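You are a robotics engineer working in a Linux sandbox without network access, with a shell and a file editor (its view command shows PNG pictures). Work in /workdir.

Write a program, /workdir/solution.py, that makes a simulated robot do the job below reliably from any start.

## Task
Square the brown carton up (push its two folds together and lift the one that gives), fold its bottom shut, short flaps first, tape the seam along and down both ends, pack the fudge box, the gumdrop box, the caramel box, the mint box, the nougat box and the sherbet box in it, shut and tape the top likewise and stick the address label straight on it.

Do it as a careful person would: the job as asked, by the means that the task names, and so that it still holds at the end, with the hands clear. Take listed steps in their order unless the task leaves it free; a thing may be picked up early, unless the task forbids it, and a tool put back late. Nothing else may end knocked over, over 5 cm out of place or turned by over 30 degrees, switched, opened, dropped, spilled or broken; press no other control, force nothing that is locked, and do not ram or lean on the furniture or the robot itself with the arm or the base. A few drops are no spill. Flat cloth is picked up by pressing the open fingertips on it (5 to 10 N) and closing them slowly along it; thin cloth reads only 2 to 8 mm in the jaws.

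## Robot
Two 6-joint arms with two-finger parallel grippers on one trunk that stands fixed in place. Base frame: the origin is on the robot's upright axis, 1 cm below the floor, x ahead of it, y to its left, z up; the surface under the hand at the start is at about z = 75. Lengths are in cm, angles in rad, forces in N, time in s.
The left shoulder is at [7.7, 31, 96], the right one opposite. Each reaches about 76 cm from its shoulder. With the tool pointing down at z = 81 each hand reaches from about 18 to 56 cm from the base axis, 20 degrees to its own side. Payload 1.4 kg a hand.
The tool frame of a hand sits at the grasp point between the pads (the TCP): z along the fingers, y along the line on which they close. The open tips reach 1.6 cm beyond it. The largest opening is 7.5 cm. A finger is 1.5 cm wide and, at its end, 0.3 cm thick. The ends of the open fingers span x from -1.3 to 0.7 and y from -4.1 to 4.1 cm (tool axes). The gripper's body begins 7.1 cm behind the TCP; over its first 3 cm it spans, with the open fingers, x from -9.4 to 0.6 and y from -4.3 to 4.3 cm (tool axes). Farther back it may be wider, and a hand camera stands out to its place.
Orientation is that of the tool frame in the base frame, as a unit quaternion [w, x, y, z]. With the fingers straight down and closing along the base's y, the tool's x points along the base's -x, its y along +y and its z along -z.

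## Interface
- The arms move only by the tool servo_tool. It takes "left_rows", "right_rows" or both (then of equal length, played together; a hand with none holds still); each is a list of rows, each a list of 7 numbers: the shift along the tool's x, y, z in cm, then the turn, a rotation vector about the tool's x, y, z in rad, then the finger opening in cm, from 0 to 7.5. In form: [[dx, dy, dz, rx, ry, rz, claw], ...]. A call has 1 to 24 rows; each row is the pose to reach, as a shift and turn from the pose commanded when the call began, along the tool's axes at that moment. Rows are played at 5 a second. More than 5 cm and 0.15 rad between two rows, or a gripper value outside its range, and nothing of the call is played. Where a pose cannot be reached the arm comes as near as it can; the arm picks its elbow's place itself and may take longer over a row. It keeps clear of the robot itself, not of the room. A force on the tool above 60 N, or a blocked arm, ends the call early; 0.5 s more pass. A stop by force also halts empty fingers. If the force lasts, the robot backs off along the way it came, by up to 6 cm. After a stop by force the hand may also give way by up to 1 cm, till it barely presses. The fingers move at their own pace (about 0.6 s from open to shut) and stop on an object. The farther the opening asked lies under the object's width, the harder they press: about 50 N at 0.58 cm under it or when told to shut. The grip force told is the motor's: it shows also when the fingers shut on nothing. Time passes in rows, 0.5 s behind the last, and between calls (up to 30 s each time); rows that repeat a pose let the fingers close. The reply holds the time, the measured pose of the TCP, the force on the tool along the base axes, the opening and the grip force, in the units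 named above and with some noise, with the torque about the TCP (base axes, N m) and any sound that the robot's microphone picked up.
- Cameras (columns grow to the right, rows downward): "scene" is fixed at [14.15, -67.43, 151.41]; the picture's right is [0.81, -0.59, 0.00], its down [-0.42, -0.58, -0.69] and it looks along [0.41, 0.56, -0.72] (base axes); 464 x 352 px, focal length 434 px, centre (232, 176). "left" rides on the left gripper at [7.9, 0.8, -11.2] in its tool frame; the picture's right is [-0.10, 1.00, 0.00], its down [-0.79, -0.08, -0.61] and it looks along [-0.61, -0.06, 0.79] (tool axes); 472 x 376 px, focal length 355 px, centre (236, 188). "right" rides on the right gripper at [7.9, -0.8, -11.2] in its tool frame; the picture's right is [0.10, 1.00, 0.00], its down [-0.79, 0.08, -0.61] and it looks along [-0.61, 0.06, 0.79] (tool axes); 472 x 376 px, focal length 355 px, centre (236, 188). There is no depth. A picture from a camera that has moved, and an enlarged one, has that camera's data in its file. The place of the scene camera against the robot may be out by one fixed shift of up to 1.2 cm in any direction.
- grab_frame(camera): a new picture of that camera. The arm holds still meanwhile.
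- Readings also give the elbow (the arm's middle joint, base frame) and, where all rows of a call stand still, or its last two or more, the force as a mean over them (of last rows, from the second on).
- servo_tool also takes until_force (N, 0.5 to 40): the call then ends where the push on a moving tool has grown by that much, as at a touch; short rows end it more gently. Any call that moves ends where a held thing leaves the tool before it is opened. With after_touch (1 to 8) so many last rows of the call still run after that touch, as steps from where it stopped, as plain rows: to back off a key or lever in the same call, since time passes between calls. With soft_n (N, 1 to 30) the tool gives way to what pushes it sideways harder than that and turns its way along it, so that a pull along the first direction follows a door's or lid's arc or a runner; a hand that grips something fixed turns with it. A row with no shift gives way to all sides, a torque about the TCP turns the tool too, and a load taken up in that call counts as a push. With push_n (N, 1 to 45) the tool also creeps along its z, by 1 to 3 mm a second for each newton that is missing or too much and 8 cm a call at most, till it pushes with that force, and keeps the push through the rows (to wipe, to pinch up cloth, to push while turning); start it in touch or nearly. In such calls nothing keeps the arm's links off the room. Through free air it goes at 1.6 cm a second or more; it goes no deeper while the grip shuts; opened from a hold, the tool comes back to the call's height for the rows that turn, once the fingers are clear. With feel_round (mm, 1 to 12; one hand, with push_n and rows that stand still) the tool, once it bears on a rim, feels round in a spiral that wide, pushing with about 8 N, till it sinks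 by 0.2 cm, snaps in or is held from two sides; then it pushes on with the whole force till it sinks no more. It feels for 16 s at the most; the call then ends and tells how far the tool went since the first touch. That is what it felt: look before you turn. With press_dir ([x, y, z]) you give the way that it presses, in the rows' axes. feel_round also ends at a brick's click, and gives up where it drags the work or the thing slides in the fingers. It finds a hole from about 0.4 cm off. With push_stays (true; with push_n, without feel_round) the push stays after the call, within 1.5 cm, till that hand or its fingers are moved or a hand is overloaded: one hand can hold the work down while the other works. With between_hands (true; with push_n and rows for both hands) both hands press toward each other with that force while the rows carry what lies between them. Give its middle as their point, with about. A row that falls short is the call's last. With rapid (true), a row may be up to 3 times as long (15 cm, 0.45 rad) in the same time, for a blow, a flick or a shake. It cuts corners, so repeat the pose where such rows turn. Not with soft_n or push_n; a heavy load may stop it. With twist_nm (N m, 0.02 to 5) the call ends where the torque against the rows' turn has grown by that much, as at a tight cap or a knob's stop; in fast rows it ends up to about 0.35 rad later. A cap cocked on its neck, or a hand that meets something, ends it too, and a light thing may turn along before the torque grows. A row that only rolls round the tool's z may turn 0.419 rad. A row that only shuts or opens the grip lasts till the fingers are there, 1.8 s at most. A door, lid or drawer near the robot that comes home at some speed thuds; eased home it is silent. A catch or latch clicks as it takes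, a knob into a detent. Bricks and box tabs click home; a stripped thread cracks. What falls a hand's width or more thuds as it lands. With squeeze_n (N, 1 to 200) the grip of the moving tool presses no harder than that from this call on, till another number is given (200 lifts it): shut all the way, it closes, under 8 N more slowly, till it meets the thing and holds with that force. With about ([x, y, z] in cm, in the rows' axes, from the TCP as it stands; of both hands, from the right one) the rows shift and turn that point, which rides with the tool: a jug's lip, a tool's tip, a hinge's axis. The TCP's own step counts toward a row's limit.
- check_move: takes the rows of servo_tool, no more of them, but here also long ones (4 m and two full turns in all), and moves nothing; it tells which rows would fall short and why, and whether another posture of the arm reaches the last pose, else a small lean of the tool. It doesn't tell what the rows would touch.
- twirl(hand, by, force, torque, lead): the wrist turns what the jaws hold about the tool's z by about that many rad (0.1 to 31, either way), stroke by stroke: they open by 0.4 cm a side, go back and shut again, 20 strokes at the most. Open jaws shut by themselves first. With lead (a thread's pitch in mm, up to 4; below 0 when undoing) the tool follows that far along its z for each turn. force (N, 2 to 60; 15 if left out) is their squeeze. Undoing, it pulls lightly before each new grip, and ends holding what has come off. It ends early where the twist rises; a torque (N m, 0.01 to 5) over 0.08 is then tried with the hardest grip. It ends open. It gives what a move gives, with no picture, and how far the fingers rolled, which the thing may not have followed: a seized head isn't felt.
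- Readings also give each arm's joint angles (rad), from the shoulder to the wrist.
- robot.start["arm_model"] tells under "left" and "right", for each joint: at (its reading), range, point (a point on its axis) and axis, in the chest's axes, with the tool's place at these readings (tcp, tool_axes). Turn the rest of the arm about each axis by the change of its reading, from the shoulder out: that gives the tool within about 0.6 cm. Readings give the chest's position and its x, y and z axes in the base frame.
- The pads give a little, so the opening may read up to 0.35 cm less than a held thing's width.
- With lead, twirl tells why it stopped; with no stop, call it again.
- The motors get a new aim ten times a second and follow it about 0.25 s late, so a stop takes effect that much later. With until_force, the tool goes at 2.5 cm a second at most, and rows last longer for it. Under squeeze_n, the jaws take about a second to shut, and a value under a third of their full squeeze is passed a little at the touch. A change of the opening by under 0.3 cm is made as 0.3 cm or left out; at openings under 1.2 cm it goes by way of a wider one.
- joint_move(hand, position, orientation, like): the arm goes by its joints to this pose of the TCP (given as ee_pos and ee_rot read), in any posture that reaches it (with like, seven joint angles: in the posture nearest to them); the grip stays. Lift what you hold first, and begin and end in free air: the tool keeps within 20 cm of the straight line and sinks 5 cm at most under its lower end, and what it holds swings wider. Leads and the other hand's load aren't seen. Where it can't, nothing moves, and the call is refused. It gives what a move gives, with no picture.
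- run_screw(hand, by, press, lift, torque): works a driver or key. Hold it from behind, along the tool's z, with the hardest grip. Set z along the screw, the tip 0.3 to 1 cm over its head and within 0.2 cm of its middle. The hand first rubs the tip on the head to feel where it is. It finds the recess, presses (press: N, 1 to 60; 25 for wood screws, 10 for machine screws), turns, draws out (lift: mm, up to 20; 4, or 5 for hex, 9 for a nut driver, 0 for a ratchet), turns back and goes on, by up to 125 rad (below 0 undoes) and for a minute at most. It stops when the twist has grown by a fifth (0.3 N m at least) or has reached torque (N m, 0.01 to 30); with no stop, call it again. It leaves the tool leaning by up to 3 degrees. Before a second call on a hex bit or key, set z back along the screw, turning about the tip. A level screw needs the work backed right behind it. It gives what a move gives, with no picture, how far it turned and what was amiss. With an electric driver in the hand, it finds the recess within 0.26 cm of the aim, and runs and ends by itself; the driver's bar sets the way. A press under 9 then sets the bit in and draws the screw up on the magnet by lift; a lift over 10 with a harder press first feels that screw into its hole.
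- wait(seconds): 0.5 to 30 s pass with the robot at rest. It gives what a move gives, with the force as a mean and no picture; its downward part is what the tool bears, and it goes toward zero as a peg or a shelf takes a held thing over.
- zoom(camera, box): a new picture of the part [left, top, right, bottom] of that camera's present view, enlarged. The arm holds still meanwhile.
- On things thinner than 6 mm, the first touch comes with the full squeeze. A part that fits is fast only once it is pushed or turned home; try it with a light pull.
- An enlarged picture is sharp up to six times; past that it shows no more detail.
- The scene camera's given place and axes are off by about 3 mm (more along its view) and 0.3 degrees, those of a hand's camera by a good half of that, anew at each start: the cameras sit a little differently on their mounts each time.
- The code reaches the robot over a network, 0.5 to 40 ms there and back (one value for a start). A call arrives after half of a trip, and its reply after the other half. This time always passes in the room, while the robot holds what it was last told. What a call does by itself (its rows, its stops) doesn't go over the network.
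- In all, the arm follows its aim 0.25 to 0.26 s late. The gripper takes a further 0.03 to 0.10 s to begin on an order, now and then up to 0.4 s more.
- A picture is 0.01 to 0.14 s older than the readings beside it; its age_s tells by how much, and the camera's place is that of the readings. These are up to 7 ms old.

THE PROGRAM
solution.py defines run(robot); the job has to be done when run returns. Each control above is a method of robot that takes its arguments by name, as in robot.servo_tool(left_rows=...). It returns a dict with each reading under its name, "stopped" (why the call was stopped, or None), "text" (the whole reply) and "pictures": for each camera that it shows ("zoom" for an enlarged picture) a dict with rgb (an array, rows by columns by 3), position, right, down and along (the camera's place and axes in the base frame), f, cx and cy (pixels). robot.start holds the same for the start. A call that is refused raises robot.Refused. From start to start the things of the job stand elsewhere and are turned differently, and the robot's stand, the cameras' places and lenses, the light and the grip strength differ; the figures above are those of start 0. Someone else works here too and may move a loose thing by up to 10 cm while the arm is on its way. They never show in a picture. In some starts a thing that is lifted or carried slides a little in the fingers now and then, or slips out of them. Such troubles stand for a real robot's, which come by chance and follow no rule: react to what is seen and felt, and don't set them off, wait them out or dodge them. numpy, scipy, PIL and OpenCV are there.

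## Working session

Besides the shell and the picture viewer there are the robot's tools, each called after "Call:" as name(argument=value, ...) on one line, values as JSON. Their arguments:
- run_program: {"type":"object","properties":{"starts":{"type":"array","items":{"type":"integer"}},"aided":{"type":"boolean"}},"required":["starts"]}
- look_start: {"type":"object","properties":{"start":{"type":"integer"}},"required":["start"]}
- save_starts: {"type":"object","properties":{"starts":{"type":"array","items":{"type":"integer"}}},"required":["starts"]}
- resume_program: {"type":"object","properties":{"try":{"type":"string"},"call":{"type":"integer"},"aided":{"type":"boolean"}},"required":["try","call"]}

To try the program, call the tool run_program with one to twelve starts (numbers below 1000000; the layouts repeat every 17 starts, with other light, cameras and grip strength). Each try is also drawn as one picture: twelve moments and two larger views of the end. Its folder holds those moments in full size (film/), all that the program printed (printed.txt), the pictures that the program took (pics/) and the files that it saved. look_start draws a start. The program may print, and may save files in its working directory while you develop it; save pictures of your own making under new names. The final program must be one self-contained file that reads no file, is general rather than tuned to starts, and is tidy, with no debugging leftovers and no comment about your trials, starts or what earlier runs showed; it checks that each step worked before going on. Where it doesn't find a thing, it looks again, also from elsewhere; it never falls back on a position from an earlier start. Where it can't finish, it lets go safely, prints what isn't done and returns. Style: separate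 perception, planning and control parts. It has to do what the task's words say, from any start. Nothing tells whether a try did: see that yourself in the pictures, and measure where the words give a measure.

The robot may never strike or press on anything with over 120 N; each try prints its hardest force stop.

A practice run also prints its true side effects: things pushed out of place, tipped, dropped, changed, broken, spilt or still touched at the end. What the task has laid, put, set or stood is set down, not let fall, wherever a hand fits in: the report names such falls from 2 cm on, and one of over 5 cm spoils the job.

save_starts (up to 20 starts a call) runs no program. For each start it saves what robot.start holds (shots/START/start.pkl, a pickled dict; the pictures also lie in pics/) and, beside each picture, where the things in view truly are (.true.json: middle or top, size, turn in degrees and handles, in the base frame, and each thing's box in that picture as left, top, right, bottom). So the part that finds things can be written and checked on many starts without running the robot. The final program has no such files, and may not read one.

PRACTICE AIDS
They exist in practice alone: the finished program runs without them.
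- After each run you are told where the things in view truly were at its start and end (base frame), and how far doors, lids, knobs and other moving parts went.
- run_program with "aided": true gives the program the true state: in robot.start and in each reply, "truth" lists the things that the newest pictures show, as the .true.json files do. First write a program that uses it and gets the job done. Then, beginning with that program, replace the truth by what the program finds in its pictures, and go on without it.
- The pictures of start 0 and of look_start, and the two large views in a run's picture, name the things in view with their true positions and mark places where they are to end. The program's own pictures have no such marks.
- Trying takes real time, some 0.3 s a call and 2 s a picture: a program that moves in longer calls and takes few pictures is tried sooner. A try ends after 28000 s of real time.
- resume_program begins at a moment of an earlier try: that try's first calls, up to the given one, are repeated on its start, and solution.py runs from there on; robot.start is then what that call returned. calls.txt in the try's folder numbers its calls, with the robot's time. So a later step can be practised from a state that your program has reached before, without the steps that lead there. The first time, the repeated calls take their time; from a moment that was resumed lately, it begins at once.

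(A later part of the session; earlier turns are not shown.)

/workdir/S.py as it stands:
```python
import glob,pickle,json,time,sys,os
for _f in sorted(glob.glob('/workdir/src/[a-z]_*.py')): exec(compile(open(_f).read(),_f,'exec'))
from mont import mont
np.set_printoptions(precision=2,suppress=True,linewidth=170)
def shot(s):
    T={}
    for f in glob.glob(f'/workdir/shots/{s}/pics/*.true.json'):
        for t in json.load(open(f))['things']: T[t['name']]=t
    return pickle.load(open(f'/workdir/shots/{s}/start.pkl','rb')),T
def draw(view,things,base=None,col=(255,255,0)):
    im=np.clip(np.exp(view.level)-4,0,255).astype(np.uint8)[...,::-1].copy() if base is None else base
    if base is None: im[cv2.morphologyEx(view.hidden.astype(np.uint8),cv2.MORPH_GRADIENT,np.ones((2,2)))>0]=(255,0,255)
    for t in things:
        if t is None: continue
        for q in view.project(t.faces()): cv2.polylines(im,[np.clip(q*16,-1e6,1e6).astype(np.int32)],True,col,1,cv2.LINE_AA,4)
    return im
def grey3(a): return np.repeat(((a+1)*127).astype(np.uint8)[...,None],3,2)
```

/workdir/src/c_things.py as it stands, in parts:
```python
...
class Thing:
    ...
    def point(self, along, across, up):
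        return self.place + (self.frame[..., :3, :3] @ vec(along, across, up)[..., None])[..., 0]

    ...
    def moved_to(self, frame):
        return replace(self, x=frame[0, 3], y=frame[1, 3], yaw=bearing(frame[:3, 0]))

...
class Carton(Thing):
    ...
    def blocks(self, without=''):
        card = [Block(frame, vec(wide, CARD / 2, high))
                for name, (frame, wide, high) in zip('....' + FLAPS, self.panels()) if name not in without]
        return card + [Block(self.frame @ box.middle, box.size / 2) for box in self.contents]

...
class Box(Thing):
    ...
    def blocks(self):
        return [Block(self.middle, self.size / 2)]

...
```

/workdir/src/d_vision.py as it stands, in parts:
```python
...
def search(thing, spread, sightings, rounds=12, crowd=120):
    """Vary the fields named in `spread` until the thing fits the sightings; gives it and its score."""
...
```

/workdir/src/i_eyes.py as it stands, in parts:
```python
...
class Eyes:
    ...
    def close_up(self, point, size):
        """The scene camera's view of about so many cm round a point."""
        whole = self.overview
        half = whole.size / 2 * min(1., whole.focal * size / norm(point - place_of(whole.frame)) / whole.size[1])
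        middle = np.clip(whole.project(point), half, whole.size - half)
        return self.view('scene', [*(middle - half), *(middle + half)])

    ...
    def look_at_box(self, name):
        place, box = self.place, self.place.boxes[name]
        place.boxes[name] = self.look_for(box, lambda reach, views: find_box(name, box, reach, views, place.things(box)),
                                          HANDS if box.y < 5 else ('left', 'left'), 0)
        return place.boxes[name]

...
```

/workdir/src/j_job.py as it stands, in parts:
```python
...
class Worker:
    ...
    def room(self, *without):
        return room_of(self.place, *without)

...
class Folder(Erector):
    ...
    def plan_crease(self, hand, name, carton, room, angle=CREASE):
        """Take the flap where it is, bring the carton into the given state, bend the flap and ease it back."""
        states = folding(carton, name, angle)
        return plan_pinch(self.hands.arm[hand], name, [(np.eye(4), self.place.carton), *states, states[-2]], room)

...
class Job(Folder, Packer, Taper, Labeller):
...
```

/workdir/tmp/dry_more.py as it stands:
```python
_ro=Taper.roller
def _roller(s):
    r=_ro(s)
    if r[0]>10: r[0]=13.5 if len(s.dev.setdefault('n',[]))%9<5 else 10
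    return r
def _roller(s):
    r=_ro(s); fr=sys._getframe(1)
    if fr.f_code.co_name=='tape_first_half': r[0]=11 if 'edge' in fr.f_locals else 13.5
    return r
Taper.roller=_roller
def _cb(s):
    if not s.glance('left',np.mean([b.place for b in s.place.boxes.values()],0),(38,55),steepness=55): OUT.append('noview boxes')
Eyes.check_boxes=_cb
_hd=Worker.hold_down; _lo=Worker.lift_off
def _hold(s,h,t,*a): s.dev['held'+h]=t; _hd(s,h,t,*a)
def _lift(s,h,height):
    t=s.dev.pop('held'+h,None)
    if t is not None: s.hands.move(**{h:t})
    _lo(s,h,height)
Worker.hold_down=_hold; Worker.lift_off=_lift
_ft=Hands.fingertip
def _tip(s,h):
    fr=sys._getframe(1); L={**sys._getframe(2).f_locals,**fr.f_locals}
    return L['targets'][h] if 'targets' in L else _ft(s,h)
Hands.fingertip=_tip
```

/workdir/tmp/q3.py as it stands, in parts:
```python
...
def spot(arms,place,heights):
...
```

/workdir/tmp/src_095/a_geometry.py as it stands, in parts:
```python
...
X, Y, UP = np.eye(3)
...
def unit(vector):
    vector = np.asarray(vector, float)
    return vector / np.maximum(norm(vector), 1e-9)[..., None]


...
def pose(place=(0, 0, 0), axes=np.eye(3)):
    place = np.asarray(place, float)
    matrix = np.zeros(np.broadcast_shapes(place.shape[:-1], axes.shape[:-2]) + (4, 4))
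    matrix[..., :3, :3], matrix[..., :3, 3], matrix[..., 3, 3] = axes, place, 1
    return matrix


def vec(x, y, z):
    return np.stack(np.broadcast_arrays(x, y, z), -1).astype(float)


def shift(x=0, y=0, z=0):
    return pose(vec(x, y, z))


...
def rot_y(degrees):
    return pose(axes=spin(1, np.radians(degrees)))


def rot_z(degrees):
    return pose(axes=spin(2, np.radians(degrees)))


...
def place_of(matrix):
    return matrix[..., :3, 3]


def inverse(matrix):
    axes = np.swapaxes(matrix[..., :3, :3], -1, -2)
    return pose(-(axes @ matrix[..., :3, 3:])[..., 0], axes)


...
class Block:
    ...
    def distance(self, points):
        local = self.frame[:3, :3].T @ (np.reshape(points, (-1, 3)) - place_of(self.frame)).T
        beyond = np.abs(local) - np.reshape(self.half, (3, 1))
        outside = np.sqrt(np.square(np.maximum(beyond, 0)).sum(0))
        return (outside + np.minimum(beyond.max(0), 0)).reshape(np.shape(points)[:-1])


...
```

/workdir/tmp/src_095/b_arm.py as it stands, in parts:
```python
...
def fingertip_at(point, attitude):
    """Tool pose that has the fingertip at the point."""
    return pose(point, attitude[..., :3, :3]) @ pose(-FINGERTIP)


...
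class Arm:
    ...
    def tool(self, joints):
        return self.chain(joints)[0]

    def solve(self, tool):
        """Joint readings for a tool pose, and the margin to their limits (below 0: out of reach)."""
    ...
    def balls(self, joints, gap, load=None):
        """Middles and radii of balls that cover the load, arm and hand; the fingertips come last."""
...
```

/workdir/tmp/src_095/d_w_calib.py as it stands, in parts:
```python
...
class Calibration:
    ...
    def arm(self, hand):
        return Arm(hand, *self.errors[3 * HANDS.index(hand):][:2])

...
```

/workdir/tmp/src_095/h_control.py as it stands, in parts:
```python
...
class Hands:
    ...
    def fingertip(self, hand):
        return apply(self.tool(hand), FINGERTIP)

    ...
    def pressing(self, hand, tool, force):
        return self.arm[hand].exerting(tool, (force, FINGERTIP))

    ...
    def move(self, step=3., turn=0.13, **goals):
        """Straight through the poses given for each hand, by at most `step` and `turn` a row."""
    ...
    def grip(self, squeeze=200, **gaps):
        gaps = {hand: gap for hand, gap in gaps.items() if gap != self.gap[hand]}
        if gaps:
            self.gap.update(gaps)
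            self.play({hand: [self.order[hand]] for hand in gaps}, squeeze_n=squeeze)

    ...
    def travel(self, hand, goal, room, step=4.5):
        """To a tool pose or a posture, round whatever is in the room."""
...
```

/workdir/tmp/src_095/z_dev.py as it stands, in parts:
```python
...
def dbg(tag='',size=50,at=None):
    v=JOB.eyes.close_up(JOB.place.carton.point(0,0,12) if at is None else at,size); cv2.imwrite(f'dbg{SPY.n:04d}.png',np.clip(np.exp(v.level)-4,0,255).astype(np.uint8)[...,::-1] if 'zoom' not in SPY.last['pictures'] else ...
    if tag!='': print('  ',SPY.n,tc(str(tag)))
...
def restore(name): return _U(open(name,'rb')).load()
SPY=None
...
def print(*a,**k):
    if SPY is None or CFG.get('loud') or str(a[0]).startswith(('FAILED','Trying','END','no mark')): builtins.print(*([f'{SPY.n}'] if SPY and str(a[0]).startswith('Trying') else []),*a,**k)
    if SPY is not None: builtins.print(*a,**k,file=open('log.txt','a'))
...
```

Call:
resume_program(try="096_start0", call=82, aided=true)

```text
start 0: the program ran to its end; ended at 203 s after 42 calls; force stops 0; side effects: none; picture: runs/097_start0/film.png
truly, at the start (base frame, cm): brown carton middle [47.1, -13.5, 75.1], turned -98.0 degrees; fudge box middle [38.7, 12.8, 76.7], turned -3.0 degrees; brown carton inside top [42.6, -12.9, 83.8], turned -98.0 degrees; gumdrop box middle [43.8, 29.8, 76.4], turned -14.0 degrees; caramel box middle [67.9, 15.6, 76.6], turned -75.0 degrees; mint box middle [53.1, 19.8, 76.1], turned 42.0 degrees; nougat box middle [74.0, -3.4, 76.4], turned -162.0 degrees; sherbet box middle [66.1, 30.1, 76.5], turned 49.0 degrees; address label middle [63.0, -40.9, 82.5], turned -94.0 degrees; brown carton left bottom flap middle [38.6, -8.8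, 75.8], turned to 0.0 degrees (shut 90.0, open 0.0); brown carton front bottom flap middle [37.8, -12.2, 75.1], turned to 0.0 degrees (shut 90.0, open 0.0); brown carton left wall middle [47.5, -10.0, 75.8], turned to 2.0 degrees (shut 90.0, open 0.0); brown carton back bottom flap middle [35.5, -29.1, 76.1], turned to 0.0 degrees (shut 90.0, open 0.0); brown carton right bottom flap middle [35.4, -32.6, 75.4], turned to -0.0 degrees (shut 90.0, open 0.0); brown carton back wall middle [44.8, -30.3, 76.1], turned to 178.0 degrees (shut 90.0, open 0.0); brown carton left top flap middle [56.4, -11.2, 75.8], turned to 0.0 degrees (shut 90.0, open 0.0)
truly, at the end (base frame, cm): brown carton inside top [42.6, -12.9, 83.8], turned -98.0 degrees; caramel box middle [67.9, 15.6, 76.6], turned -75.0 degrees; nougat box middle [73.6, -3.1, 76.4], turned -163.0 degrees; sherbet box middle [66.1, 30.1, 76.5], turned 49.0 degrees; address label middle [63.0, -40.9, 82.5], turned -94.0 degrees; brown carton left top flap middle [56.4, -11.2, 75.8], turned to 0.0 degrees (shut 90.0, open 0.0); brown carton front top flap middle [56.4, -14.7, 75.1], turned to 0.0 degrees (shut 90.0, open 0.0); leaflet middle [89.9, -5.7, 88.2], turned -94.0 degrees; brown carton left wall middle [47.5, -10.0, 75.8], turned to 2.0 degrees (shut 90.0, open 0.0); brown carton left bottom flap middle [38.6, -8.8, 75.8], turned to 0.0 degrees (shut 90.0, open 0.0); brown carton front bottom flap middle [37.8, -12.2, 75.1], turned to 0.0 degrees (shut 90.0, open 0.0); brown carton back top flap middle [54.1, -31.6, 76.1], turned to 0.0 degrees (shut 90.0, open 0.0); brown carton right top flap middle [53.2, -35.0, 75.4], turned to -0.0 degrees (shut 90.0, open 0.0); brown carton back wall middle [44.8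, -30.3, 76.1], turned to 178.0 degrees (shut 90.0, open 0.0); label feeder middle [65.6, -41.1, 78.7], turned -94.0 degrees; brown carton right wall middle [44.3, -33.8, 75.4], turned to 2.0 degrees (shut 90.0, open 0.0)
truly, parts that move: brown carton left bottom flap turns from 90 (shut) to 0 (open) degrees: 0 at the start, 0 to 0 on the way, 0 at the end; brown carton front bottom flap turns from 90 (shut) to 0 (open) degrees: 0 at the start, 0 to 0 on the way, 0 at the end; brown carton left wall turns from 90 (shut) to 0 (open) degrees: 2 at the start, 2 to 2 on the way, 2 at the end; brown carton back bottom flap turns from 90 (shut) to 0 (open) degrees: 0 at the start, 0 to 0 on the way, 0 at the end; brown carton right bottom flap turns from 90 (shut) to 0 (open) degrees: -0 at the start, -0 to -0 on the way, -0 at the end; brown carton back wall turns from 90 (shut) to 0 (open) degrees: 178 at the start, 178 to 178 on the way, 178 at the end; brown carton left top flap turns from 90 (shut) to 0 (open) degrees: 0 at the start, 0 to 0 on the way, 0 at the end; brown carton front top flap turns from 90 (shut) to 0 (open) degrees: 0 at the start, 0 to 0 on the way, 0 at the end
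3.5 0 right tip [ 0.  -0.1  2.9] att [-0.    0.82  0.57] (array([-0.4,  0.1,  1.4]), 0, -162.0)
3.5 1 right tip [-0.6  0.1  3.2] att [-0.01  0.83  0.56] (array([-0.4,  0. ,  1.4]), 0, -162.0)
3.5 2 right tip [-1.4  0.3  3.1] att [-0.01  0.83  0.56] (array([-0.4,  0.1,  1.4]), 0, -162.0)
3.5 3 right tip [-2.4  0.9  3.1] att [-0.02  0.82  0.57] (array([-0.6,  0.1,  1.4]), 0, -162.0)
3.5 4 right tip [-5.1  1.5  0.6] att [0.   0.77 0.64] (array([-0.7,  0.2,  1.4]), 0, -162.0)
3.5 5 right tip [-5.6  1.6  0.4] att [0.   0.78 0.63] (array([-0.7,  0.2,  1.4]), 0, -162.0)
6 0 right tip [0.1 0.1 2.8] att [-0.    0.82  0.57] (array([-0.2, -0.1,  1.4]), 0, -162.0)
6 1 right tip [-0.7  0.4  3. ] att [-0.01  0.82  0.57] (array([-0.3, -0.1,  1.4]), 0, -162.0)
6 2 right tip [-1.7  0.8  3. ] att [-0.01  0.82  0.57] (array([-0.4, -0.1,  1.4]), 0, -163.0)
6 3 right tip [-3.1  2.   3. ] att [-0.    0.82  0.57] (array([-0.4,  0. ,  1.4]), 0, -163.0)
6 4 right tip [-5.3  1.9  0.3] att [0.   0.77 0.64] (array([-0.4,  0. ,  1.4]), 0, -163.0)
6 5 right tip [-5.9  2.1  0.2] att [0.   0.78 0.63] (array([-0.4,  0. ,  1.4]), 0, -163.0)
```

```bash
cd /workdir && cat > tmp/x.py <<'EOF'
def _exp(s):
    hands=s.hands; name='mint'; hand='left'; bear=4
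    for pitch,roll in ((20,90),(40,90),(48,90),(56,90),(56,-90),(62,90),(35,0)):
        box=s.eyes.look_at_box(name); d=unit(vec(-0.3,-1,0)) if box.y>17 else unit(vec(0.3,1,0)); d=unit(vec(-1,-.3,0))*(1 if box.x>51 else -1)
        t=fingertip_at(box.point(0,0,box.size[2]),rot_z(-12)@rot_y(180-pitch)@rot_z(roll)); hover=shift(z=4)@t
        hands.grip(**{hand: 0}); hands.travel(hand, hover, s.room())
        t = pose(place_of(hover - hands.tool(hand))) @ t
        hands.move(**{hand: [t, hands.pressing(hand, t, -bear * UP)]}, step=0.8); a=hands.fingertip(hand)
        dbg('',16,box.place); b0=SPY.fresh.get('mint box')
        hands.move(**{hand: hands.pressing(hand, pose(2*d)@t, bear*(0.4*d-UP))}, step=0.8)
        dbg('',16,box.place); b=SPY.fresh.get('mint box'); T=hands.tool(hand)
        builtins.print(pitch,roll,'tip',(hands.fingertip(hand)-a).round(1),'att',(-T[2,:3]).round(2),b and b0 and (np.subtract(b['centre'],b0['centre']).round(1),b['tilt']))
        hands.move(**{hand: [T,pose(2*d+4*UP)@t]})
Job.gather_boxes=_exp
EOF
./build tmp/x.py
```

```text
(no output)
```

Call:
resume_program(try="096_start0", call=82, aided=true)

```text
start 0: the program ran to its end; ended at 252 s after 79 calls; force stops 0; side effects: none; picture: runs/098_start0/film.png
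truly, at the start (base frame, cm): brown carton middle [47.1, -13.5, 75.1], turned -98.0 degrees; fudge box middle [38.7, 12.8, 76.7], turned -3.0 degrees; brown carton inside top [42.6, -12.9, 83.8], turned -98.0 degrees; gumdrop box middle [43.8, 29.8, 76.4], turned -14.0 degrees; caramel box middle [67.9, 15.6, 76.6], turned -75.0 degrees; mint box middle [53.1, 19.8, 76.1], turned 42.0 degrees; nougat box middle [74.0, -3.4, 76.4], turned -162.0 degrees; sherbet box middle [66.1, 30.1, 76.5], turned 49.0 degrees; address label middle [63.0, -40.9, 82.5], turned -94.0 degrees; brown carton left bottom flap middle [38.6, -8.8, 75.8], turned to 0.0 degrees (shut 90.0, open 0.0); brown carton front bottom flap middle [37.8, -12.2, 75.1], turned to 0.0 degrees (shut 90.0, open 0.0); brown carton left wall middle [47.5, -10.0, 75.8], turned to 2.0 degrees (shut 90.0, open 0.0); brown carton back bottom flap middle [35.5, -29.1, 76.1], turned to 0.0 degrees (shut 90.0, open 0.0); brown carton right bottom flap middle [35.4, -32.6, 75.4], turned to -0.0 degrees (shut 90.0, open 0.0); brown carton back wall middle [44.8, -30.3, 76.1], turned to 178.0 degrees (shut 90.0, open 0.0); brown carton left top flap middle [56.4, -11.2, 75.8], turned to 0.0 degrees (shut 90.0, open 0.0)
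truly, at the end (base frame, cm): brown carton middle [47.1, -13.5, 75.1], turned -98.0 degrees; fudge box middle [40.4, 12.4, 76.7], turned -5.0 degrees; brown carton inside top [42.6, -12.9, 83.8], turned -98.0 degrees; gumdrop box middle [43.8, 29.8, 76.4], turned -14.0 degrees; caramel box middle [67.9, 15.6, 76.6], turned -75.0 degrees; mint box middle [52.1, 19.0, 76.1], turned 42.0 degrees; nougat box middle [74.0, -3.4, 76.4], turned -162.0 degrees; sherbet box middle [66.1, 30.1, 76.5], turned 49.0 degrees; address label middle [63.0, -40.9, 82.5], turned -94.0 degrees; red tape gun middle [37.2, -60.6, 77.9], turned 24.0 degrees; brown carton left wall middle [47.5, -10.0, 75.8], turned to 2.0 degrees (shut 90.0, open 0.0); brown carton left bottom flap middle [38.6, -8.8, 75.8], turned to 0.0 degrees (shut 90.0, open 0.0); brown carton left top flap middle [56.4, -11.2, 75.8], turned to 0.0 degrees (shut 90.0, open 0.0); brown carton right bottom flap middle [35.4, -32.6, 75.4], turned to -0.0 degrees (shut 90.0, open 0.0); brown carton right wall middle [44.3, -33.8, 75.4], turned to 2.0 degrees (shut 90.0, open 0.0); brown carton front bottom flap middle [37.8, -12.2, 75.1], turned to 0.0 degrees (shut 90.0, open 0.0)
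truly, parts that move: brown carton left bottom flap turns from 90 (shut) to 0 (open) degrees: 0 at the start, 0 to 0 on the way, 0 at the end; brown carton front bottom flap turns from 90 (shut) to 0 (open) degrees: 0 at the start, 0 to 0 on the way, 0 at the end; brown carton left wall turns from 90 (shut) to 0 (open) degrees: 2 at the start, 2 to 2 on the way, 2 at the end; brown carton back bottom flap turns from 90 (shut) to 0 (open) degrees: 0 at the start, 0 to 0 on the way, 0 at the end; brown carton right bottom flap turns from 90 (shut) to 0 (open) degrees: -0 at the start, -0 to -0 on the way, -0 at the end; brown carton back wall turns from 90 (shut) to 0 (open) degrees: 178 at the start, 178 to 178 on the way, 178 at the end; brown carton left top flap turns from 90 (shut) to 0 (open) degrees: 0 at the start, 0 to 0 on the way, 0 at the end; brown carton right wall turns from 90 (shut) to 0 (open) degrees: 2 at the start, 2 to 2 on the way, 2 at the end
20 90 tip [-1.8 -0.7 -0. ] att [ 0.   -0.34  0.94] (array([-1.4, -0.6,  0. ]), 0)
40 90 tip [-1.8 -0.6  0.1] att [ 0.   -0.64  0.76] (array([-1.5, -0.4,  0. ]), 0)
48 90 tip [2.2 0.9 0.1] att [-0.01 -0.75  0.66] (array([0., 0., 0.]), 0)
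56 90 tip [2.2 0.8 0.1] att [-0.01 -0.83  0.56] (array([0.2, 0. , 0. ]), 0)
56 -90 tip [-2.  -0.6  0. ] att [-0.    0.83  0.56] (array([-0.4, -0.1,  0. ]), 0)
62 90 tip [ 1.8 -0.4 -0.3] att [ 0.05 -0.89  0.46] (array([0., 0., 0.]), 0)
35 0 tip [2.4 0.6 0.1] att [ 0.58 -0.    0.81] (array([2. , 0.3, 0. ]), 0)
```

```bash
cd /workdir && cat > tmp/x.py <<'EOF'
def _exp(s):
    hands=s.hands; name='caramel'; hand='left'
    for pitch,roll,bear in ((56,90,1),(56,90,2),(56,-90,1.5),(50,90,2),(50,90,4),(45,90,4),(56,65,2),(50,0,2)):
        box=s.eyes.look_at_box(name); d=unit(vec(-1,-0.5,0))
        t=fingertip_at(box.point(0,0,box.size[2]),rot_z(-14)@rot_y(180-pitch)@rot_z(roll)); hover=shift(z=4)@t
        hands.grip(**{hand: 0}); hands.travel(hand, hover, s.room())
        t = pose(place_of(hover - hands.tool(hand))) @ t
        hands.move(**{hand: [t, hands.pressing(hand, t, -bear * UP)]}, step=0.8); a=hands.fingertip(hand)
        dbg('',16,box.place); b0=SPY.fresh.get(name+' box')
        hands.move(**{hand: hands.pressing(hand, pose(1.7*d)@t, bear*(0.4*d-UP))}, step=0.8)
        dbg('',16,box.place); b=SPY.fresh.get(name+' box'); T=hands.tool(hand)
        builtins.print(pitch,roll,bear,'tip',(hands.fingertip(hand)-a).round(1),'att',(-T[2,:3]).round(2),b and b0 and (np.subtract(b['centre'],b0['centre']).round(1),b['tilt']))
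        hands.move(**{hand: [T,pose(2*d+4*UP)@t]})
    s.eyes.close_up(vec(20,70,75),3)
Job.gather_boxes=_exp
EOF
./build tmp/x.py
```

```text
(no output)
```

Call:
resume_program(try="096_start0", call=82, aided=true)

```text
start 0: the program ran to its end; ended at 263 s after 91 calls; force stops 0; side effects: none; picture: runs/099_start0/film.png
truly, at the start (base frame, cm): brown carton middle [47.1, -13.5, 75.1], turned -98.0 degrees; fudge box middle [38.7, 12.8, 76.7], turned -3.0 degrees; brown carton inside top [42.6, -12.9, 83.8], turned -98.0 degrees; gumdrop box middle [43.8, 29.8, 76.4], turned -14.0 degrees; caramel box middle [67.9, 15.6, 76.6], turned -75.0 degrees; mint box middle [53.1, 19.8, 76.1], turned 42.0 degrees; nougat box middle [74.0, -3.4, 76.4], turned -162.0 degrees; sherbet box middle [66.1, 30.1, 76.5], turned 49.0 degrees; address label middle [63.0, -40.9, 82.5], turned -94.0 degrees; brown carton left bottom flap middle [38.6, -8.8, 75.8], turned to 0.0 degrees (shut 90.0, open 0.0); brown carton front bottom flap middle [37.8, -12.2, 75.1], turned to 0.0 degrees (shut 90.0, open 0.0); brown carton left wall middle [47.5, -10.0, 75.8], turned to 2.0 degrees (shut 90.0, open 0.0); brown carton back bottom flap middle [35.5, -29.1, 76.1], turned to 0.0 degrees (shut 90.0, open 0.0); brown carton right bottom flap middle [35.4, -32.6, 75.4], turned to -0.0 degrees (shut 90.0, open 0.0); brown carton back wall middle [44.8, -30.3, 76.1], turned to 178.0 degrees (shut 90.0, open 0.0); brown carton left top flap middle [56.4, -11.2, 75.8], turned to 0.0 degrees (shut 90.0, open 0.0)
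truly, at the end (base frame, cm): fudge box middle [38.7, 12.8, 76.7], turned -3.0 degrees; brown carton inside top [42.6, -12.9, 83.8], turned -98.0 degrees; gumdrop box middle [43.8, 29.8, 76.4], turned -14.0 degrees; caramel box middle [66.9, 15.2, 76.6], turned -73.0 degrees; mint box middle [53.1, 19.8, 76.1], turned 42.0 degrees; nougat box middle [74.0, -3.4, 76.4], turned -162.0 degrees; sherbet box middle [66.1, 30.1, 76.5], turned 49.0 degrees; address label middle [63.0, -40.9, 82.5], turned -94.0 degrees; red tape gun middle [37.2, -60.6, 77.9], turned 24.0 degrees; brown carton left top flap middle [56.4, -11.2, 75.8], turned to 0.0 degrees (shut 90.0, open 0.0); brown carton left wall middle [47.5, -10.0, 75.8], turned to 2.0 degrees (shut 90.0, open 0.0); brown carton front top flap middle [56.4, -14.7, 75.1], turned to 0.0 degrees (shut 90.0, open 0.0); leaflet middle [89.9, -5.7, 88.2], turned -94.0 degrees; brown carton right bottom flap middle [35.4, -32.6, 75.4], turned to -0.0 degrees (shut 90.0, open 0.0); brown carton right wall middle [44.3, -33.8, 75.4], turned to 2.0 degrees (shut 90.0, open 0.0); brown carton left bottom flap middle [38.6, -8.8, 75.8], turned to 0.0 degrees (shut 90.0, open 0.0)
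truly, parts that move: brown carton left bottom flap turns from 90 (shut) to 0 (open) degrees: 0 at the start, 0 to 0 on the way, 0 at the end; brown carton front bottom flap turns from 90 (shut) to 0 (open) degrees: 0 at the start, 0 to 0 on the way, 0 at the end; brown carton left wall turns from 90 (shut) to 0 (open) degrees: 2 at the start, 2 to 2 on the way, 2 at the end; brown carton back bottom flap turns from 90 (shut) to 0 (open) degrees: 0 at the start, 0 to 0 on the way, 0 at the end; brown carton right bottom flap turns from 90 (shut) to 0 (open) degrees: -0 at the start, -0 to -0 on the way, -0 at the end; brown carton back wall turns from 90 (shut) to 0 (open) degrees: 178 at the start, 178 to 178 on the way, 178 at the end; brown carton left top flap turns from 90 (shut) to 0 (open) degrees: 0 at the start, 0 to 0 on the way, 0 at the end; brown carton right wall turns from 90 (shut) to 0 (open) degrees: 2 at the start, 2 to 2 on the way, 2 at the end
56 90 1 tip [-1.4 -0.7  0.1] att [-0.   -0.83  0.56] (array([-0.2, -0.1,  0. ]), 0)
56 90 2 tip [-1.4 -0.7  0.1] att [-0.01 -0.84  0.55] (array([-0.3, -0.1,  0. ]), 0)
56 -90 1.5 tip [-1.3 -0.6  0.1] att [0.   0.84 0.54] (array([-0.3, -0.1,  0. ]), 0)
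50 90 2 tip [-1.4 -1.   0.1] att [-0.   -0.77  0.64] (array([-0.1,  0. ,  0. ]), 0)
50 90 4 tip [-1.6 -1.2  0. ] att [ 0.01 -0.76  0.65] (array([0., 0., 0.]), 0)
45 90 4 tip [-1.2 -0.6  0.1] att [ 0.   -0.71  0.7 ] (array([-0.2, -0.1,  0. ]), 0)
56 65 2 tip [-1.2 -0.5  0.1] att [ 0.35 -0.76  0.55] (array([-0.1,  0. ,  0. ]), 0)
50 0 2 tip [-1.6 -1.2  0.1] att [0.78 0.01 0.63] (array([0., 0., 0.]), 0)
```

```bash
cd /workdir && cat > tmp/gs.py <<'EOF'
import glob,re,sys
for f in sorted(sum([glob.glob(f'runs/{a}*/log.txt') for a in sys.argv[1:]],[])):
    out=[]; last=None
    for l in open(f):
        m=re.search(r'(\d+) gripped \[\(([\d.]+), ([\d.]+)\), \(([\d.]+), ([\d.]+)\)',l)
        if m: last=int(m[1]); out.append(f'{float(m[3]):.0f}' if float(m[2])<5.9 and float(m[2])>1 else f'r{float(m[5]):.0f}')
        m=re.search(r'\[(\d+)\] (heard: crack|heard: thud|stopped in row (\d+).*left the tool)',l)
        if m and last and int(m[1])-last<12: out[-1]+='!C' if 'crack' in l else '!T' if 'thud' in l else f'!S{int(m[1])-last}.{m[3]}'
    if out: print(f[5:-8],*out)
EOF
python3 tmp/gs.py 08 09
```

```text
094_start0 6 6 8
094_start1 17!C 7 r4!S1.5 r7!S1.4 r6!S1.5 r7!S1.5 r10!C!S1.5
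094_start11 4 8 10 8 3 10 6 3 10 8 10 7
094_start12 5 5 8 9 6 7
094_start13 8 7 8 4 8 7 8 6!S1.5 7 6 6
094_start14 7 7
094_start15 7 r7 7
094_start16 8 6 5 r6 6
094_start6 7 5 6 7 4!S1.4 7
094_start7 r0 r0!S1.4 7!S1.4 0 4!S2.14 7 4 8 6
094_start8 6 6 6 6 6 r5 5
094_start9 6 7 7 5 6!S2.8
096_start0 6 6 8 5
096_start1 11!C 3!S2.10 8 5
096_start10 5 7 7 6 6
096_start14 6 7 7
```

```bash
cd /workdir && ls runs/094_start9 | grep -v "look\|mark\|dbg"; sed -n '/^#1 /,/^#2/p' runs/094_start7/log.txt | grep -v "let_go\|draw_back\|sync" | sed 's/(array//' | cut -c1-130 | awk '!/lower:4/ || (++n%1==0)' | head -80
```

```text
calls.txt
fail.pkl
film
film.png
log.txt
pics
plays.pkl
printed.txt
solution.py
#1 lay the tape g @84 2s
   89 fudge (22.7,5.4,-69) [8.1 5.3 3.4] ([-0.3,  0.1, -0.1]), 0, [5.4, 8.3, 3.5])
   94 . lower:4 | l tip -29.0 -5.9 5.7 lag 0.0 -0.1 -0.3 F -0 0 0 g7.5
   95 . lower:4 | l tip -29.2 -6.2 4.4 lag 0.1 0.0 0.0 F -0 0 1 g7.5
   96 . lower:4 | l tip -29.0 -6.0 4.1 lag 0.1 -0.0 0.1 F -4 -2 -0 g7.5
   97 . lower:4 | l tip -29.2 -6.2 1.0 lag 0.2 0.1 -0.4 F 0 1 1 g7.5
   98 gripped [(0.0, 0.1), (5.98, 0.1)]
   99 . take_box:10 | l tip -29.2 -6.1 6.5 lag 0.2 0.0 0.1 F 1 2 -1 g0.0
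   100 . take_box:12 | l tip -29.3 -6.1 0.8 lag 0.2 0.1 -0.2 F -1 0 1 g0.0
Trying again: the fudge box is not well in the hand
   113 fudge (22.9,11.5,-70) [8.1 5.3 3.4] ([-0.2, -0. , -0.1]), -1, [5.4, 8.3, 3.5])
   118 fudge (22.9,11.5,-69) [8.2 5.3 3.5] ([-0.2,  0.1, -0.1]), 0, [5.4, 8.3, 3.5])
   123 . lower:4 | l tip -35.0 -5.6 5.6 lag -0.1 -0.2 -0.2 F -0 0 1 g7.5
   124 . lower:4 | l tip -35.3 -5.8 4.7 lag 0.1 -0.1 -0.1 F 0 0 1 g7.5
   125 . lower:4 | l tip -35.1 -5.7 4.1 lag 0.0 -0.1 -0.0 F 1 1 -1 g7.5
   126 . lower:4 | l tip -35.2 -5.8 1.6 lag 0.2 -0.0 -1.0 F 0 -1 6 g7.5
   127 gripped [(6.34, 3.4), (7.5, 0.1)]
   [128] stopped in row 4 (left hand): the held thing left the tool; the commanded pose is now the measured one
   128 . take_box:10 | l tip -35.4 -5.9 3.7 lag 0.0 0.0 0.0 F -1 -1 -1 g5.6
Trying again: a move was cut short (stopped in row 4 (left hand): the held thing left the tool; the commanded pose is now the meas
   142 fudge (22.4,11.5,-56) [8.3 5.4 3.5] ([-0.3,  0. , -0. ]), 2, [5.4, 8.3, 3.5])
   147 . lower:4 | l tip -35.1 -6.2 5.6 lag -0.0 0.1 -0.1 F -1 1 1 g7.5
   148 . lower:4 | l tip -35.1 -6.1 4.8 lag -0.0 0.2 -0.1 F -0 0 1 g7.5
   149 . lower:4 | l tip -35.1 -6.1 4.2 lag -0.0 0.2 -0.0 F -0 0 1 g7.5
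   150 . lower:4 | l tip -35.1 -6.1 1.4 lag 0.0 0.3 -0.8 F -0 -0 5 g7.5
   151 gripped [(5.82, 7.2), (7.5, 0.0)]
   [152] stopped in row 4 (left hand): the held thing left the tool; the commanded pose is now the measured one
   152 . take_box:10 | l tip -35.1 -6.1 4.4 lag 0.0 0.0 0.0 F -1 -3 1 g3.3
Trying again: a move was cut short (stopped in row 4 (left hand): the held thing left the tool; the commanded pose is now the meas
   166 fudge (21.9,11.6,-48) [8.4 5.4 3.6] ([-0.3,  0. , -0. ]), 2, [5.4, 8.3, 3.5])
   173 . lower:4 | r tip -34.6 -5.8 5.4 lag -0.1 -0.1 0.2 F -0 -0 2 g7.5
   174 . lower:4 | r tip -34.6 -6.0 4.8 lag -0.1 -0.1 0.2 F 0 1 1 g7.5
   175 . lower:4 | r tip -34.7 -6.0 4.3 lag -0.1 -0.1 0.2 F 3 -0 2 g7.5
   176 . lower:4 | r tip -34.8 -6.1 1.3 lag 0.0 0.1 -0.3 F 0 0 3 g7.5
   177 gripped [(5.08, 0.0), (5.44, 3.7)]
   178 . take_box:10 | r tip -34.3 -6.4 6.2 lag -0.3 0.5 0.6 F -1 0 -3 g5.4
   180 . lower:4 | r tip -13.7 -4.8 4.9 lag -0.2 0.2 0.2 F 0 1 -1 g5.4
   181 . lower:4 | r tip -13.9 -4.6 1.7 lag -0.2 0.3 0.1 F 1 -1 3 g5.3
   183 . move_box:10 | r tip -13.8 -4.6 6.5 lag -0.1 0.1 0.1 F 0 1 -1 g7.5
   189 fudge (24.2,-9.1,-66) [8.1 5.3 3.4] ([-0.2,  0.1, -0.2]), 0, [5.4, 8.3, 3.5])
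   194 . lower:4 | l tip -14.0 -4.5 6.6 lag 0.1 0.2 0.1 F 2 2 1 g7.5
   195 . lower:4 | l tip -14.1 -4.5 5.9 lag 0.2 0.4 0.1 F -0 -1 2 g7.5
   196 . lower:4 | l tip -14.0 -4.2 5.4 lag 0.3 0.2 0.2 F -3 -1 1 g7.5
   197 . lower:4 | l tip -13.7 -4.2 2.1 lag 0.0 0.1 0.0 F -1 -0 1 g7.5
   198 gripped [(5.65, 4.4), (7.5, 0.0)]
   199 . take_box:10 | l tip -14.2 -4.4 7.1 lag 0.3 0.1 0.7 F 4 1 -3 g5.7
   [200] stopped in row 14 (left hand): the held thing left the tool; the commanded pose is now the measured one
Trying again: a move was cut short (stopped in row 14 (left hand): the held thing left the tool; the commanded pose is now the mea
   214 fudge (45.9,10.2,-23) [8.2 5.3 3.5] ([ 0. , -0.1, -0.1]), 0, [5.4, 8.3, 3.5])
   219 fudge (45.9,10.2,-23) [8.2 5.3 3.5] ([ 0. , -0.1, -0.1]), 0, [5.4, 8.3, 3.5])
   225 . lower:4 | l tip -33.5 17.9 5.5 lag -0.0 0.0 0.1 F 0 -1 1 g7.5
   226 . lower:4 | l tip -33.6 17.7 4.8 lag 0.1 0.2 0.2 F -0 1 0 g7.5
   227 . lower:4 | l tip -33.6 17.6 4.2 lag 0.2 0.5 0.4 F -1 -0 0 g7.5
   228 . lower:4 | l tip -33.5 18.0 1.1 lag 0.1 0.4 0.2 F -1 -2 2 g7.5
   229 gripped [(5.33, 6.6), (7.5, 0.0)]
   230 . take_box:10 | l tip -33.8 17.4 6.1 lag 0.3 0.5 0.7 F -0 1 -4 g5.3
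   232 . lower:4 | l tip -63.2 23.4 3.8 lag -0.0 0.5 0.5 F 1 0 -0 g5.3
   233 . lower:4 | l tip -63.3 24.3 1.4 lag 0.1 0.1 -0.1 F -1 -2 3 g5.3
   235 . move_box:10 | l tip -63.3 24.1 5.9 lag 0.1 -0.1 -0.1 F 1 -1 -1 g7.5
   243 caramel (33.2,12.0,-10) [7.7 5.2 3.4] ([-0.2, -0. , -0. ]), -1, [5.2, 7.8, 3.3])
   246 . lower:4 | l tip -36.0 4.2 5.3 lag 0.1 -0.0 0.0 F 1 -0 1 g7.5
   247 . lower:4 | l tip -35.9 4.1 4.5 lag 0.1 0.1 0.1 F 1 0 1 g7.5
   248 . lower:4 | l tip -36.1 4.0 4.0 lag 0.3 0.4 0.2 F -1 -2 0 g7.5
   249 . lower:4 | l tip -35.9 4.2 0.6 lag 0.3 0.4 0.1 F -1 -1 1 g7.5
   250 gripped [(5.19, 4.2), (7.5, 0.1)]
   251 . take_box:10 | l tip -36.0 4.4 5.9 lag 0.1 -0.1 0.6 F 2 2 -3 g5.2
   253 . lower:4 | l tip -63.2 11.0 3.8 lag 0.1 -0.1 0.1 F 1 1 -0 g5.2
   254 . lower:4 | l tip -63.1 10.8 0.7 lag 0.1 0.0 -0.1 F -0 0 2 g5.2
   256 . move_box:10 | l tip -63.2 10.8 5.3 lag 0.0 0.0 0.2 F -0 -1 -2 g7.5
   264 nougat (58.7,12.5,-89) [8.3 4.6 2.9] ([ 0.1, -0.3, -0. ]), -1, [4.6, 8.3, 2.9])
   267 . lower:4 | l tip -35.9 30.0 5.0 lag -0.1 0.2 0.6 F -1 -5 0 g7.5
   268 . lower:4 | l tip -35.9 30.3 5.2 lag -0.1 -0.0 0.3 F -1 -8 -1 g7.5
   269 . lower:4 | l tip -35.9 30.2 4.4 lag -0.1 -0.1 0.3 F -0 1 1 g7.5
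   270 . lower:4 | l tip -36.0 30.0 1.0 lag -0.1 0.1 0.1 F 0 -1 1 g7.5
   271 gripped [(4.66, 7.6), (7.5, 0.0)]
   272 . take_box:10 | l tip -35.9 29.6 5.9 lag -0.0 0.6 0.9 F -0 -1 -2 g4.7
   274 . lower:4 | l tip -52.9 21.1 3.8 lag 0.2 0.5 0.5 F 0 -0 1 g4.7
   275 . lower:4 | l tip -52.7 21.8 1.1 lag 0.2 0.2 0.2 F -1 -3 3 g4.7
   277 . move_box:10 | l tip -52.8 21.7 5.8 lag 0.2 -0.2 -0.0 F -0 1 -1 g7.5
   285 mint (51.2,-12.6,-93) [7.2 4.6 2.2] ([ 0.1,  0.1, -0.1]), -3, [4.7, 7.3, 2.3])
```

```bash
cd /workdir && sed -n '/^#5/,/^#6/p' runs/094_start16/log.txt | grep -v "let_go\|draw_back\|sync" | cut -c1-140 | head -22; for s in 6 7 8 9 11 12 13 15; do echo "== $s"; sed -n '/^#5/,/^#6/p' runs/094_start$s/log.txt | grep "see(\|crease:" | head -4 | grep -v "crease:8" | cut -c1-120; done
```

```text
#5 fold the short @327 6s
   330 . take_flap:6 | l tip -7.8 9.4 25.5 lag 0.1 -0.2 0.1 F 0 -0 1 g4.5
   333 . crease:4 | l tip -6.9 0.9 23.1 lag -1.5 1.1 -4.5 F -3 -1 10 g0.3
   335 . crease:6 | l tip -7.7 2.7 22.6 lag 0.0 0.2 -0.2 F 0 0 -1 g0.3
   337 . unpinch:3 | l tip -7.7 0.1 24.2 lag 0.0 -0.0 -0.0 F 2 -0 -0 g4.5
  342 see(41.7,-8.0,-32) c89 R100 F35 L99 | T(41.7,-7.9,-31) t0 c88 bb35 lb95 rb94
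   345 . press_flap:8 | l tip -2.3 3.1 12.4 lag 0.0 0.0 0.0 F 0 1 1 g0.0
   347 . press_flap:10 | l tip -0.0 1.1 26.5 lag 0.1 -0.1 0.0 F 0 0 -1 g0.0
  352 see(37.6,-13.8,-28) c89 N-4 R100 F37 L99 | T(37.5,-14.2,-28) t0 c88 bb35 lb95 rb94
   355 . press_flap:8 | l tip -4.4 3.9 12.3 lag -0.0 -0.0 -0.1 F 1 -0 1 g0.0
   357 . press_flap:10 | l tip 0.2 1.2 26.4 lag -0.0 -0.2 0.2 F -3 1 -2 g0.0
  362 see(34.4,-18.9,-27) c86 N-7 R100 F38 L99 | T(34.4,-20.0,-24) t0 c88 bb35 lb95 rb94
   365 . press_flap:8 | l tip -4.3 4.5 11.2 lag 0.1 -0.0 0.1 F 0 0 1 g0.0
   367 . press_flap:10 | l tip 0.6 1.1 26.4 lag -0.0 -0.1 0.2 F -4 3 -2 g0.0
  370 see(32.0,-24.3,-29) c93 N-9 R100 F35 L99 | T(31.8,-25.5,-20) t0 c88 bb35 lb95 rb94
FAILED fold the long bottom flaps 370 Trouble('it did not work in several tries') until:2139 < shape:2144 < fold_far_flap:2721 < fold_long_b
   371 end T(31.8,-25.5,-20) t0 c88 bb35 lb95 rb94
== 6
   378 . crease:4 | l tip -7.8 2.2 20.0 lag -0.5 0.4 -2.2 F 1 0 4 g0.3
   380 . crease:6 | l tip -7.9 3.2 22.2 lag 0.1 0.1 0.0 F -0 -1 -0 g0.3
  387 see(41.5,-7.1,-39) c87 R97 F43 L96 | T(41.4,-6.9,-39) t0 c88 bb42 lb95 rb96
  398 see(41.1,-8.1,-39) c88 R97 F55 L96 | T(41.1,-8.0,-39) t0 c88 bb53 lb95 rb96
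== 7
   426 . crease:4 | l tip -6.6 0.9 22.7 lag -1.3 1.0 -4.4 F -3 -1 12 g0.3
   428 . crease:6 | l tip -7.5 2.9 22.3 lag -0.1 -0.0 -0.1 F 2 -1 0 g0.3
  435 see(41.3,-8.4,-36) c88 R97 F33 L95 | T(41.3,-8.6,-35) t0 c88 bb36 lb94 rb96
  445 see(41.2,-9.4,-34) c89 N-2 R97 F53 L95 | T(41.2,-9.6,-33) t0 c88 bb53 lb94 rb96
== 8
   399 . crease:4 | l tip -7.0 1.2 22.2 lag -1.0 0.7 -3.8 F -1 1 10 g0.3
   401 . crease:6 | l tip -7.6 2.8 22.4 lag 0.1 0.1 -0.1 F 1 -1 0 g0.3
  408 see(40.2,-7.6,-34) c88 R101 F35 L98 | T(40.2,-7.7,-34) t0 c88 bb35 lb99 rb96
  418 see(39.4,-8.6,-33) c88 R101 F54 L98 | T(39.4,-8.8,-33) t0 c88 bb53 lb98 rb96
== 9
   336 . crease:4 | l tip -5.2 0.9 20.6 lag -0.5 0.7 -3.6 F -4 1 10 g0.3
   338 . crease:6 | l tip -5.1 2.2 22.6 lag -0.0 0.3 -0.1 F 1 -1 0 g0.3
  345 see(44.8,-13.5,-40) c88 R90 F42 L96 | T(44.9,-13.6,-40) t0 c88 bb40 lb99 rb91
  356 see(44.6,-13.6,-39) c89 N-2 R90 F53 L96 | T(44.6,-13.9,-40) t0 c88 bb53 lb99 rb91
== 11
   362 . crease:4 | l tip -7.2 1.1 21.9 lag -0.8 0.8 -3.4 F -0 -2 9 g0.3
   364 . crease:6 | l tip -7.8 2.8 22.3 lag 0.1 0.1 0.1 F 0 -0 -0 g0.2
  371 see(40.0,-7.6,-36) c89 N-2 R92 F36 L93 | T(40.1,-7.7,-35) t0 c88 bb37 lb93 rb91
  381 see(39.5,-8.6,-35) c88 R92 F55 L93 | T(39.6,-8.6,-35) t0 c88 bb53 lb93 rb91
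== 12
   339 . crease:4 | l tip -6.8 0.8 23.3 lag -1.3 1.1 -4.8 F -1 -0 10 g0.3
   341 . crease:6 | l tip -7.6 2.7 22.7 lag -0.0 0.2 -0.3 F -0 -0 0 g0.3
  348 see(41.1,-8.7,-34) c87 N-2 R102 F35 L95 | T(41.2,-8.6,-35) t0 c88 bb34 lb94 rb95
  359 see(40.7,-9.5,-35) c88 N-2 R102 F55 L95 | T(40.7,-9.7,-35) t0 c88 bb53 ft2 lb94 rb95
== 13
   312 . crease:4 | l tip -7.8 2.2 19.8 lag -0.5 0.4 -2.1 F -1 0 2 g0.3
   314 . crease:6 | l tip -7.8 3.2 22.0 lag -0.1 0.2 0.2 F 1 -1 -1 g0.3
  321 see(41.7,-7.2,-41) c88 R94 F43 L95 | T(41.7,-7.1,-41) t0 c88 bb42 lb96 rb94
  332 see(41.8,-7.6,-41) c88 R94 F54 L95 | T(41.7,-7.6,-41) t0 c88 bb53 lb96 rb94
== 15
   294 . crease:4 | l tip -7.8 2.4 19.5 lag -0.3 0.2 -1.9 F -0 0 3 g0.3
   296 . crease:6 | l tip -7.8 3.5 22.1 lag 0.0 -0.1 0.1 F 1 -0 0 g0.3
  303 see(41.3,-6.3,-43) c90 R87 F41 L96 | T(41.1,-6.2,-42) t0 c90 bb42 lb95 rb87
  314 see(41.2,-6.3,-44) c90 R87 F55 L96 | T(41.0,-6.5,-42) t0 c89 bb53 lb95 rb88
```

```bash
cd /workdir && export PYTHONPATH=$PYTHONPATH:. OMP_NUM_THREADS=1 OPENBLAS_NUM_THREADS=1; cat > tmp/a1.py <<'EOF'
import sys,glob; sys.argv=sys.argv[:1]
from dry import *
for s in (16,7,8,12,11,9,6,13,15):
    J=restore(f'runs/094_start{s}/mark5.pkl')[0]; c=J.place.carton; k=c.moved_to(J.spot.frame); arm=J.hands.arm['left']
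    for angle in range(78,50,-4):
        try: t=J.plan_crease('left','F',k,J.room(c),angle); break
        except NoWay: pass
    T=inverse(k.frame)@t[-3]; q,m=arm.solve(t[-3]); mid,r=arm.balls(q,0); k2=replace(k,F=angle)
    d=np.array([b.distance(mid)-r for b in k2.blocks()]); d[6]=9
    i,j=np.unravel_index(d.argmin(),d.shape)
    print(s,angle,'N%.0f'%c.N,'tcp',T[:3,3].round(1),'z',T[:3,2].round(2),'x',T[:3,0].round(2),'q',np.degrees(q).round(),'%.2f'%m,'near',i,j,'%.1f'%d.min())
EOF
python tmp/a1.py; ./show JOINT_RANGE FINGER_BALLS HAND_BALLS exerting straining
```

```text
16 78 N-1 tcp [-9.3  1.5 20.2] z [ 0.9   0.43 -0.09] x [-0.44  0.88 -0.19] q [-63.  27. 136. -58. -52.  70.] 0.52 near 7 26 -0.6
7 78 N-2 tcp [-9.1  1.5 20. ] z [ 0.9   0.43 -0.09] x [-0.44  0.88 -0.19] q [-66.  24. 139. -63. -52.  72.] 0.43 near 4 14 -0.7
8 78 N-2 tcp [-9.1  1.5 20.2] z [ 0.9   0.43 -0.09] x [-0.44  0.88 -0.19] q [-66.  22. 140. -62. -50.  71.] 0.45 near 4 14 -0.7
12 78 N-2 tcp [-9.2  1.5 20.2] z [ 0.9   0.43 -0.09] x [-0.44  0.88 -0.19] q [-67.  23. 140. -63. -52.  68.] 0.44 near 4 14 -0.7
11 78 N-1 tcp [-9.3  1.5 20.2] z [ 0.9   0.43 -0.09] x [-0.44  0.88 -0.19] q [-69.  20. 145. -68. -52.  68.] 0.35 near 7 26 -0.6
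9 78 N-1 tcp [-6.8  1.5 20. ] z [ 0.98  0.17 -0.04] x [-0.17  0.96 -0.2 ] q [-57.  35. 129. -72. -21.  79.] 0.28 near 7 26 -0.6
6 78 N-1 tcp [-9.4  2.5 20.1] z [ 0.98  0.17 -0.04] x [-0.17  0.96 -0.2 ] q [-58.  25. 151. -81. -27.  77.] 0.13 near 7 26 -0.7
13 78 N-1 tcp [-9.5  2.5 20. ] z [ 0.98  0.17 -0.04] x [-0.17  0.96 -0.2 ] q [-60.  27. 151. -85. -30.  79.] 0.05 near 7 26 -0.7
15 78 N-1 tcp [-9.4  2.5 20. ] z [ 0.98  0.17 -0.04] x [-0.17  0.96 -0.2 ] q [-61.  17. 156. -84. -27.  76.] 0.08 near 7 26 -0.7
# b_arm.py
    def exerting(self, tool, *forces):
        return self.tool(self.straining(tool, *forces))
# b_arm.py
    def straining(self, tool, *forces):
        """The joint angles to aim at so that the soft arm, stopped at `tool`, exerts each (force, tool point)."""
        joints = self.solve(tool)[0]
        changes = (self.tool(joints[..., None, :] + 1e-5 * np.eye(6)) - self.tool(joints)[..., None, :, :]) / 1e-5
        return joints + sum(apply(changes, point) @ force for force, point in forces) / STIFFNESS
```

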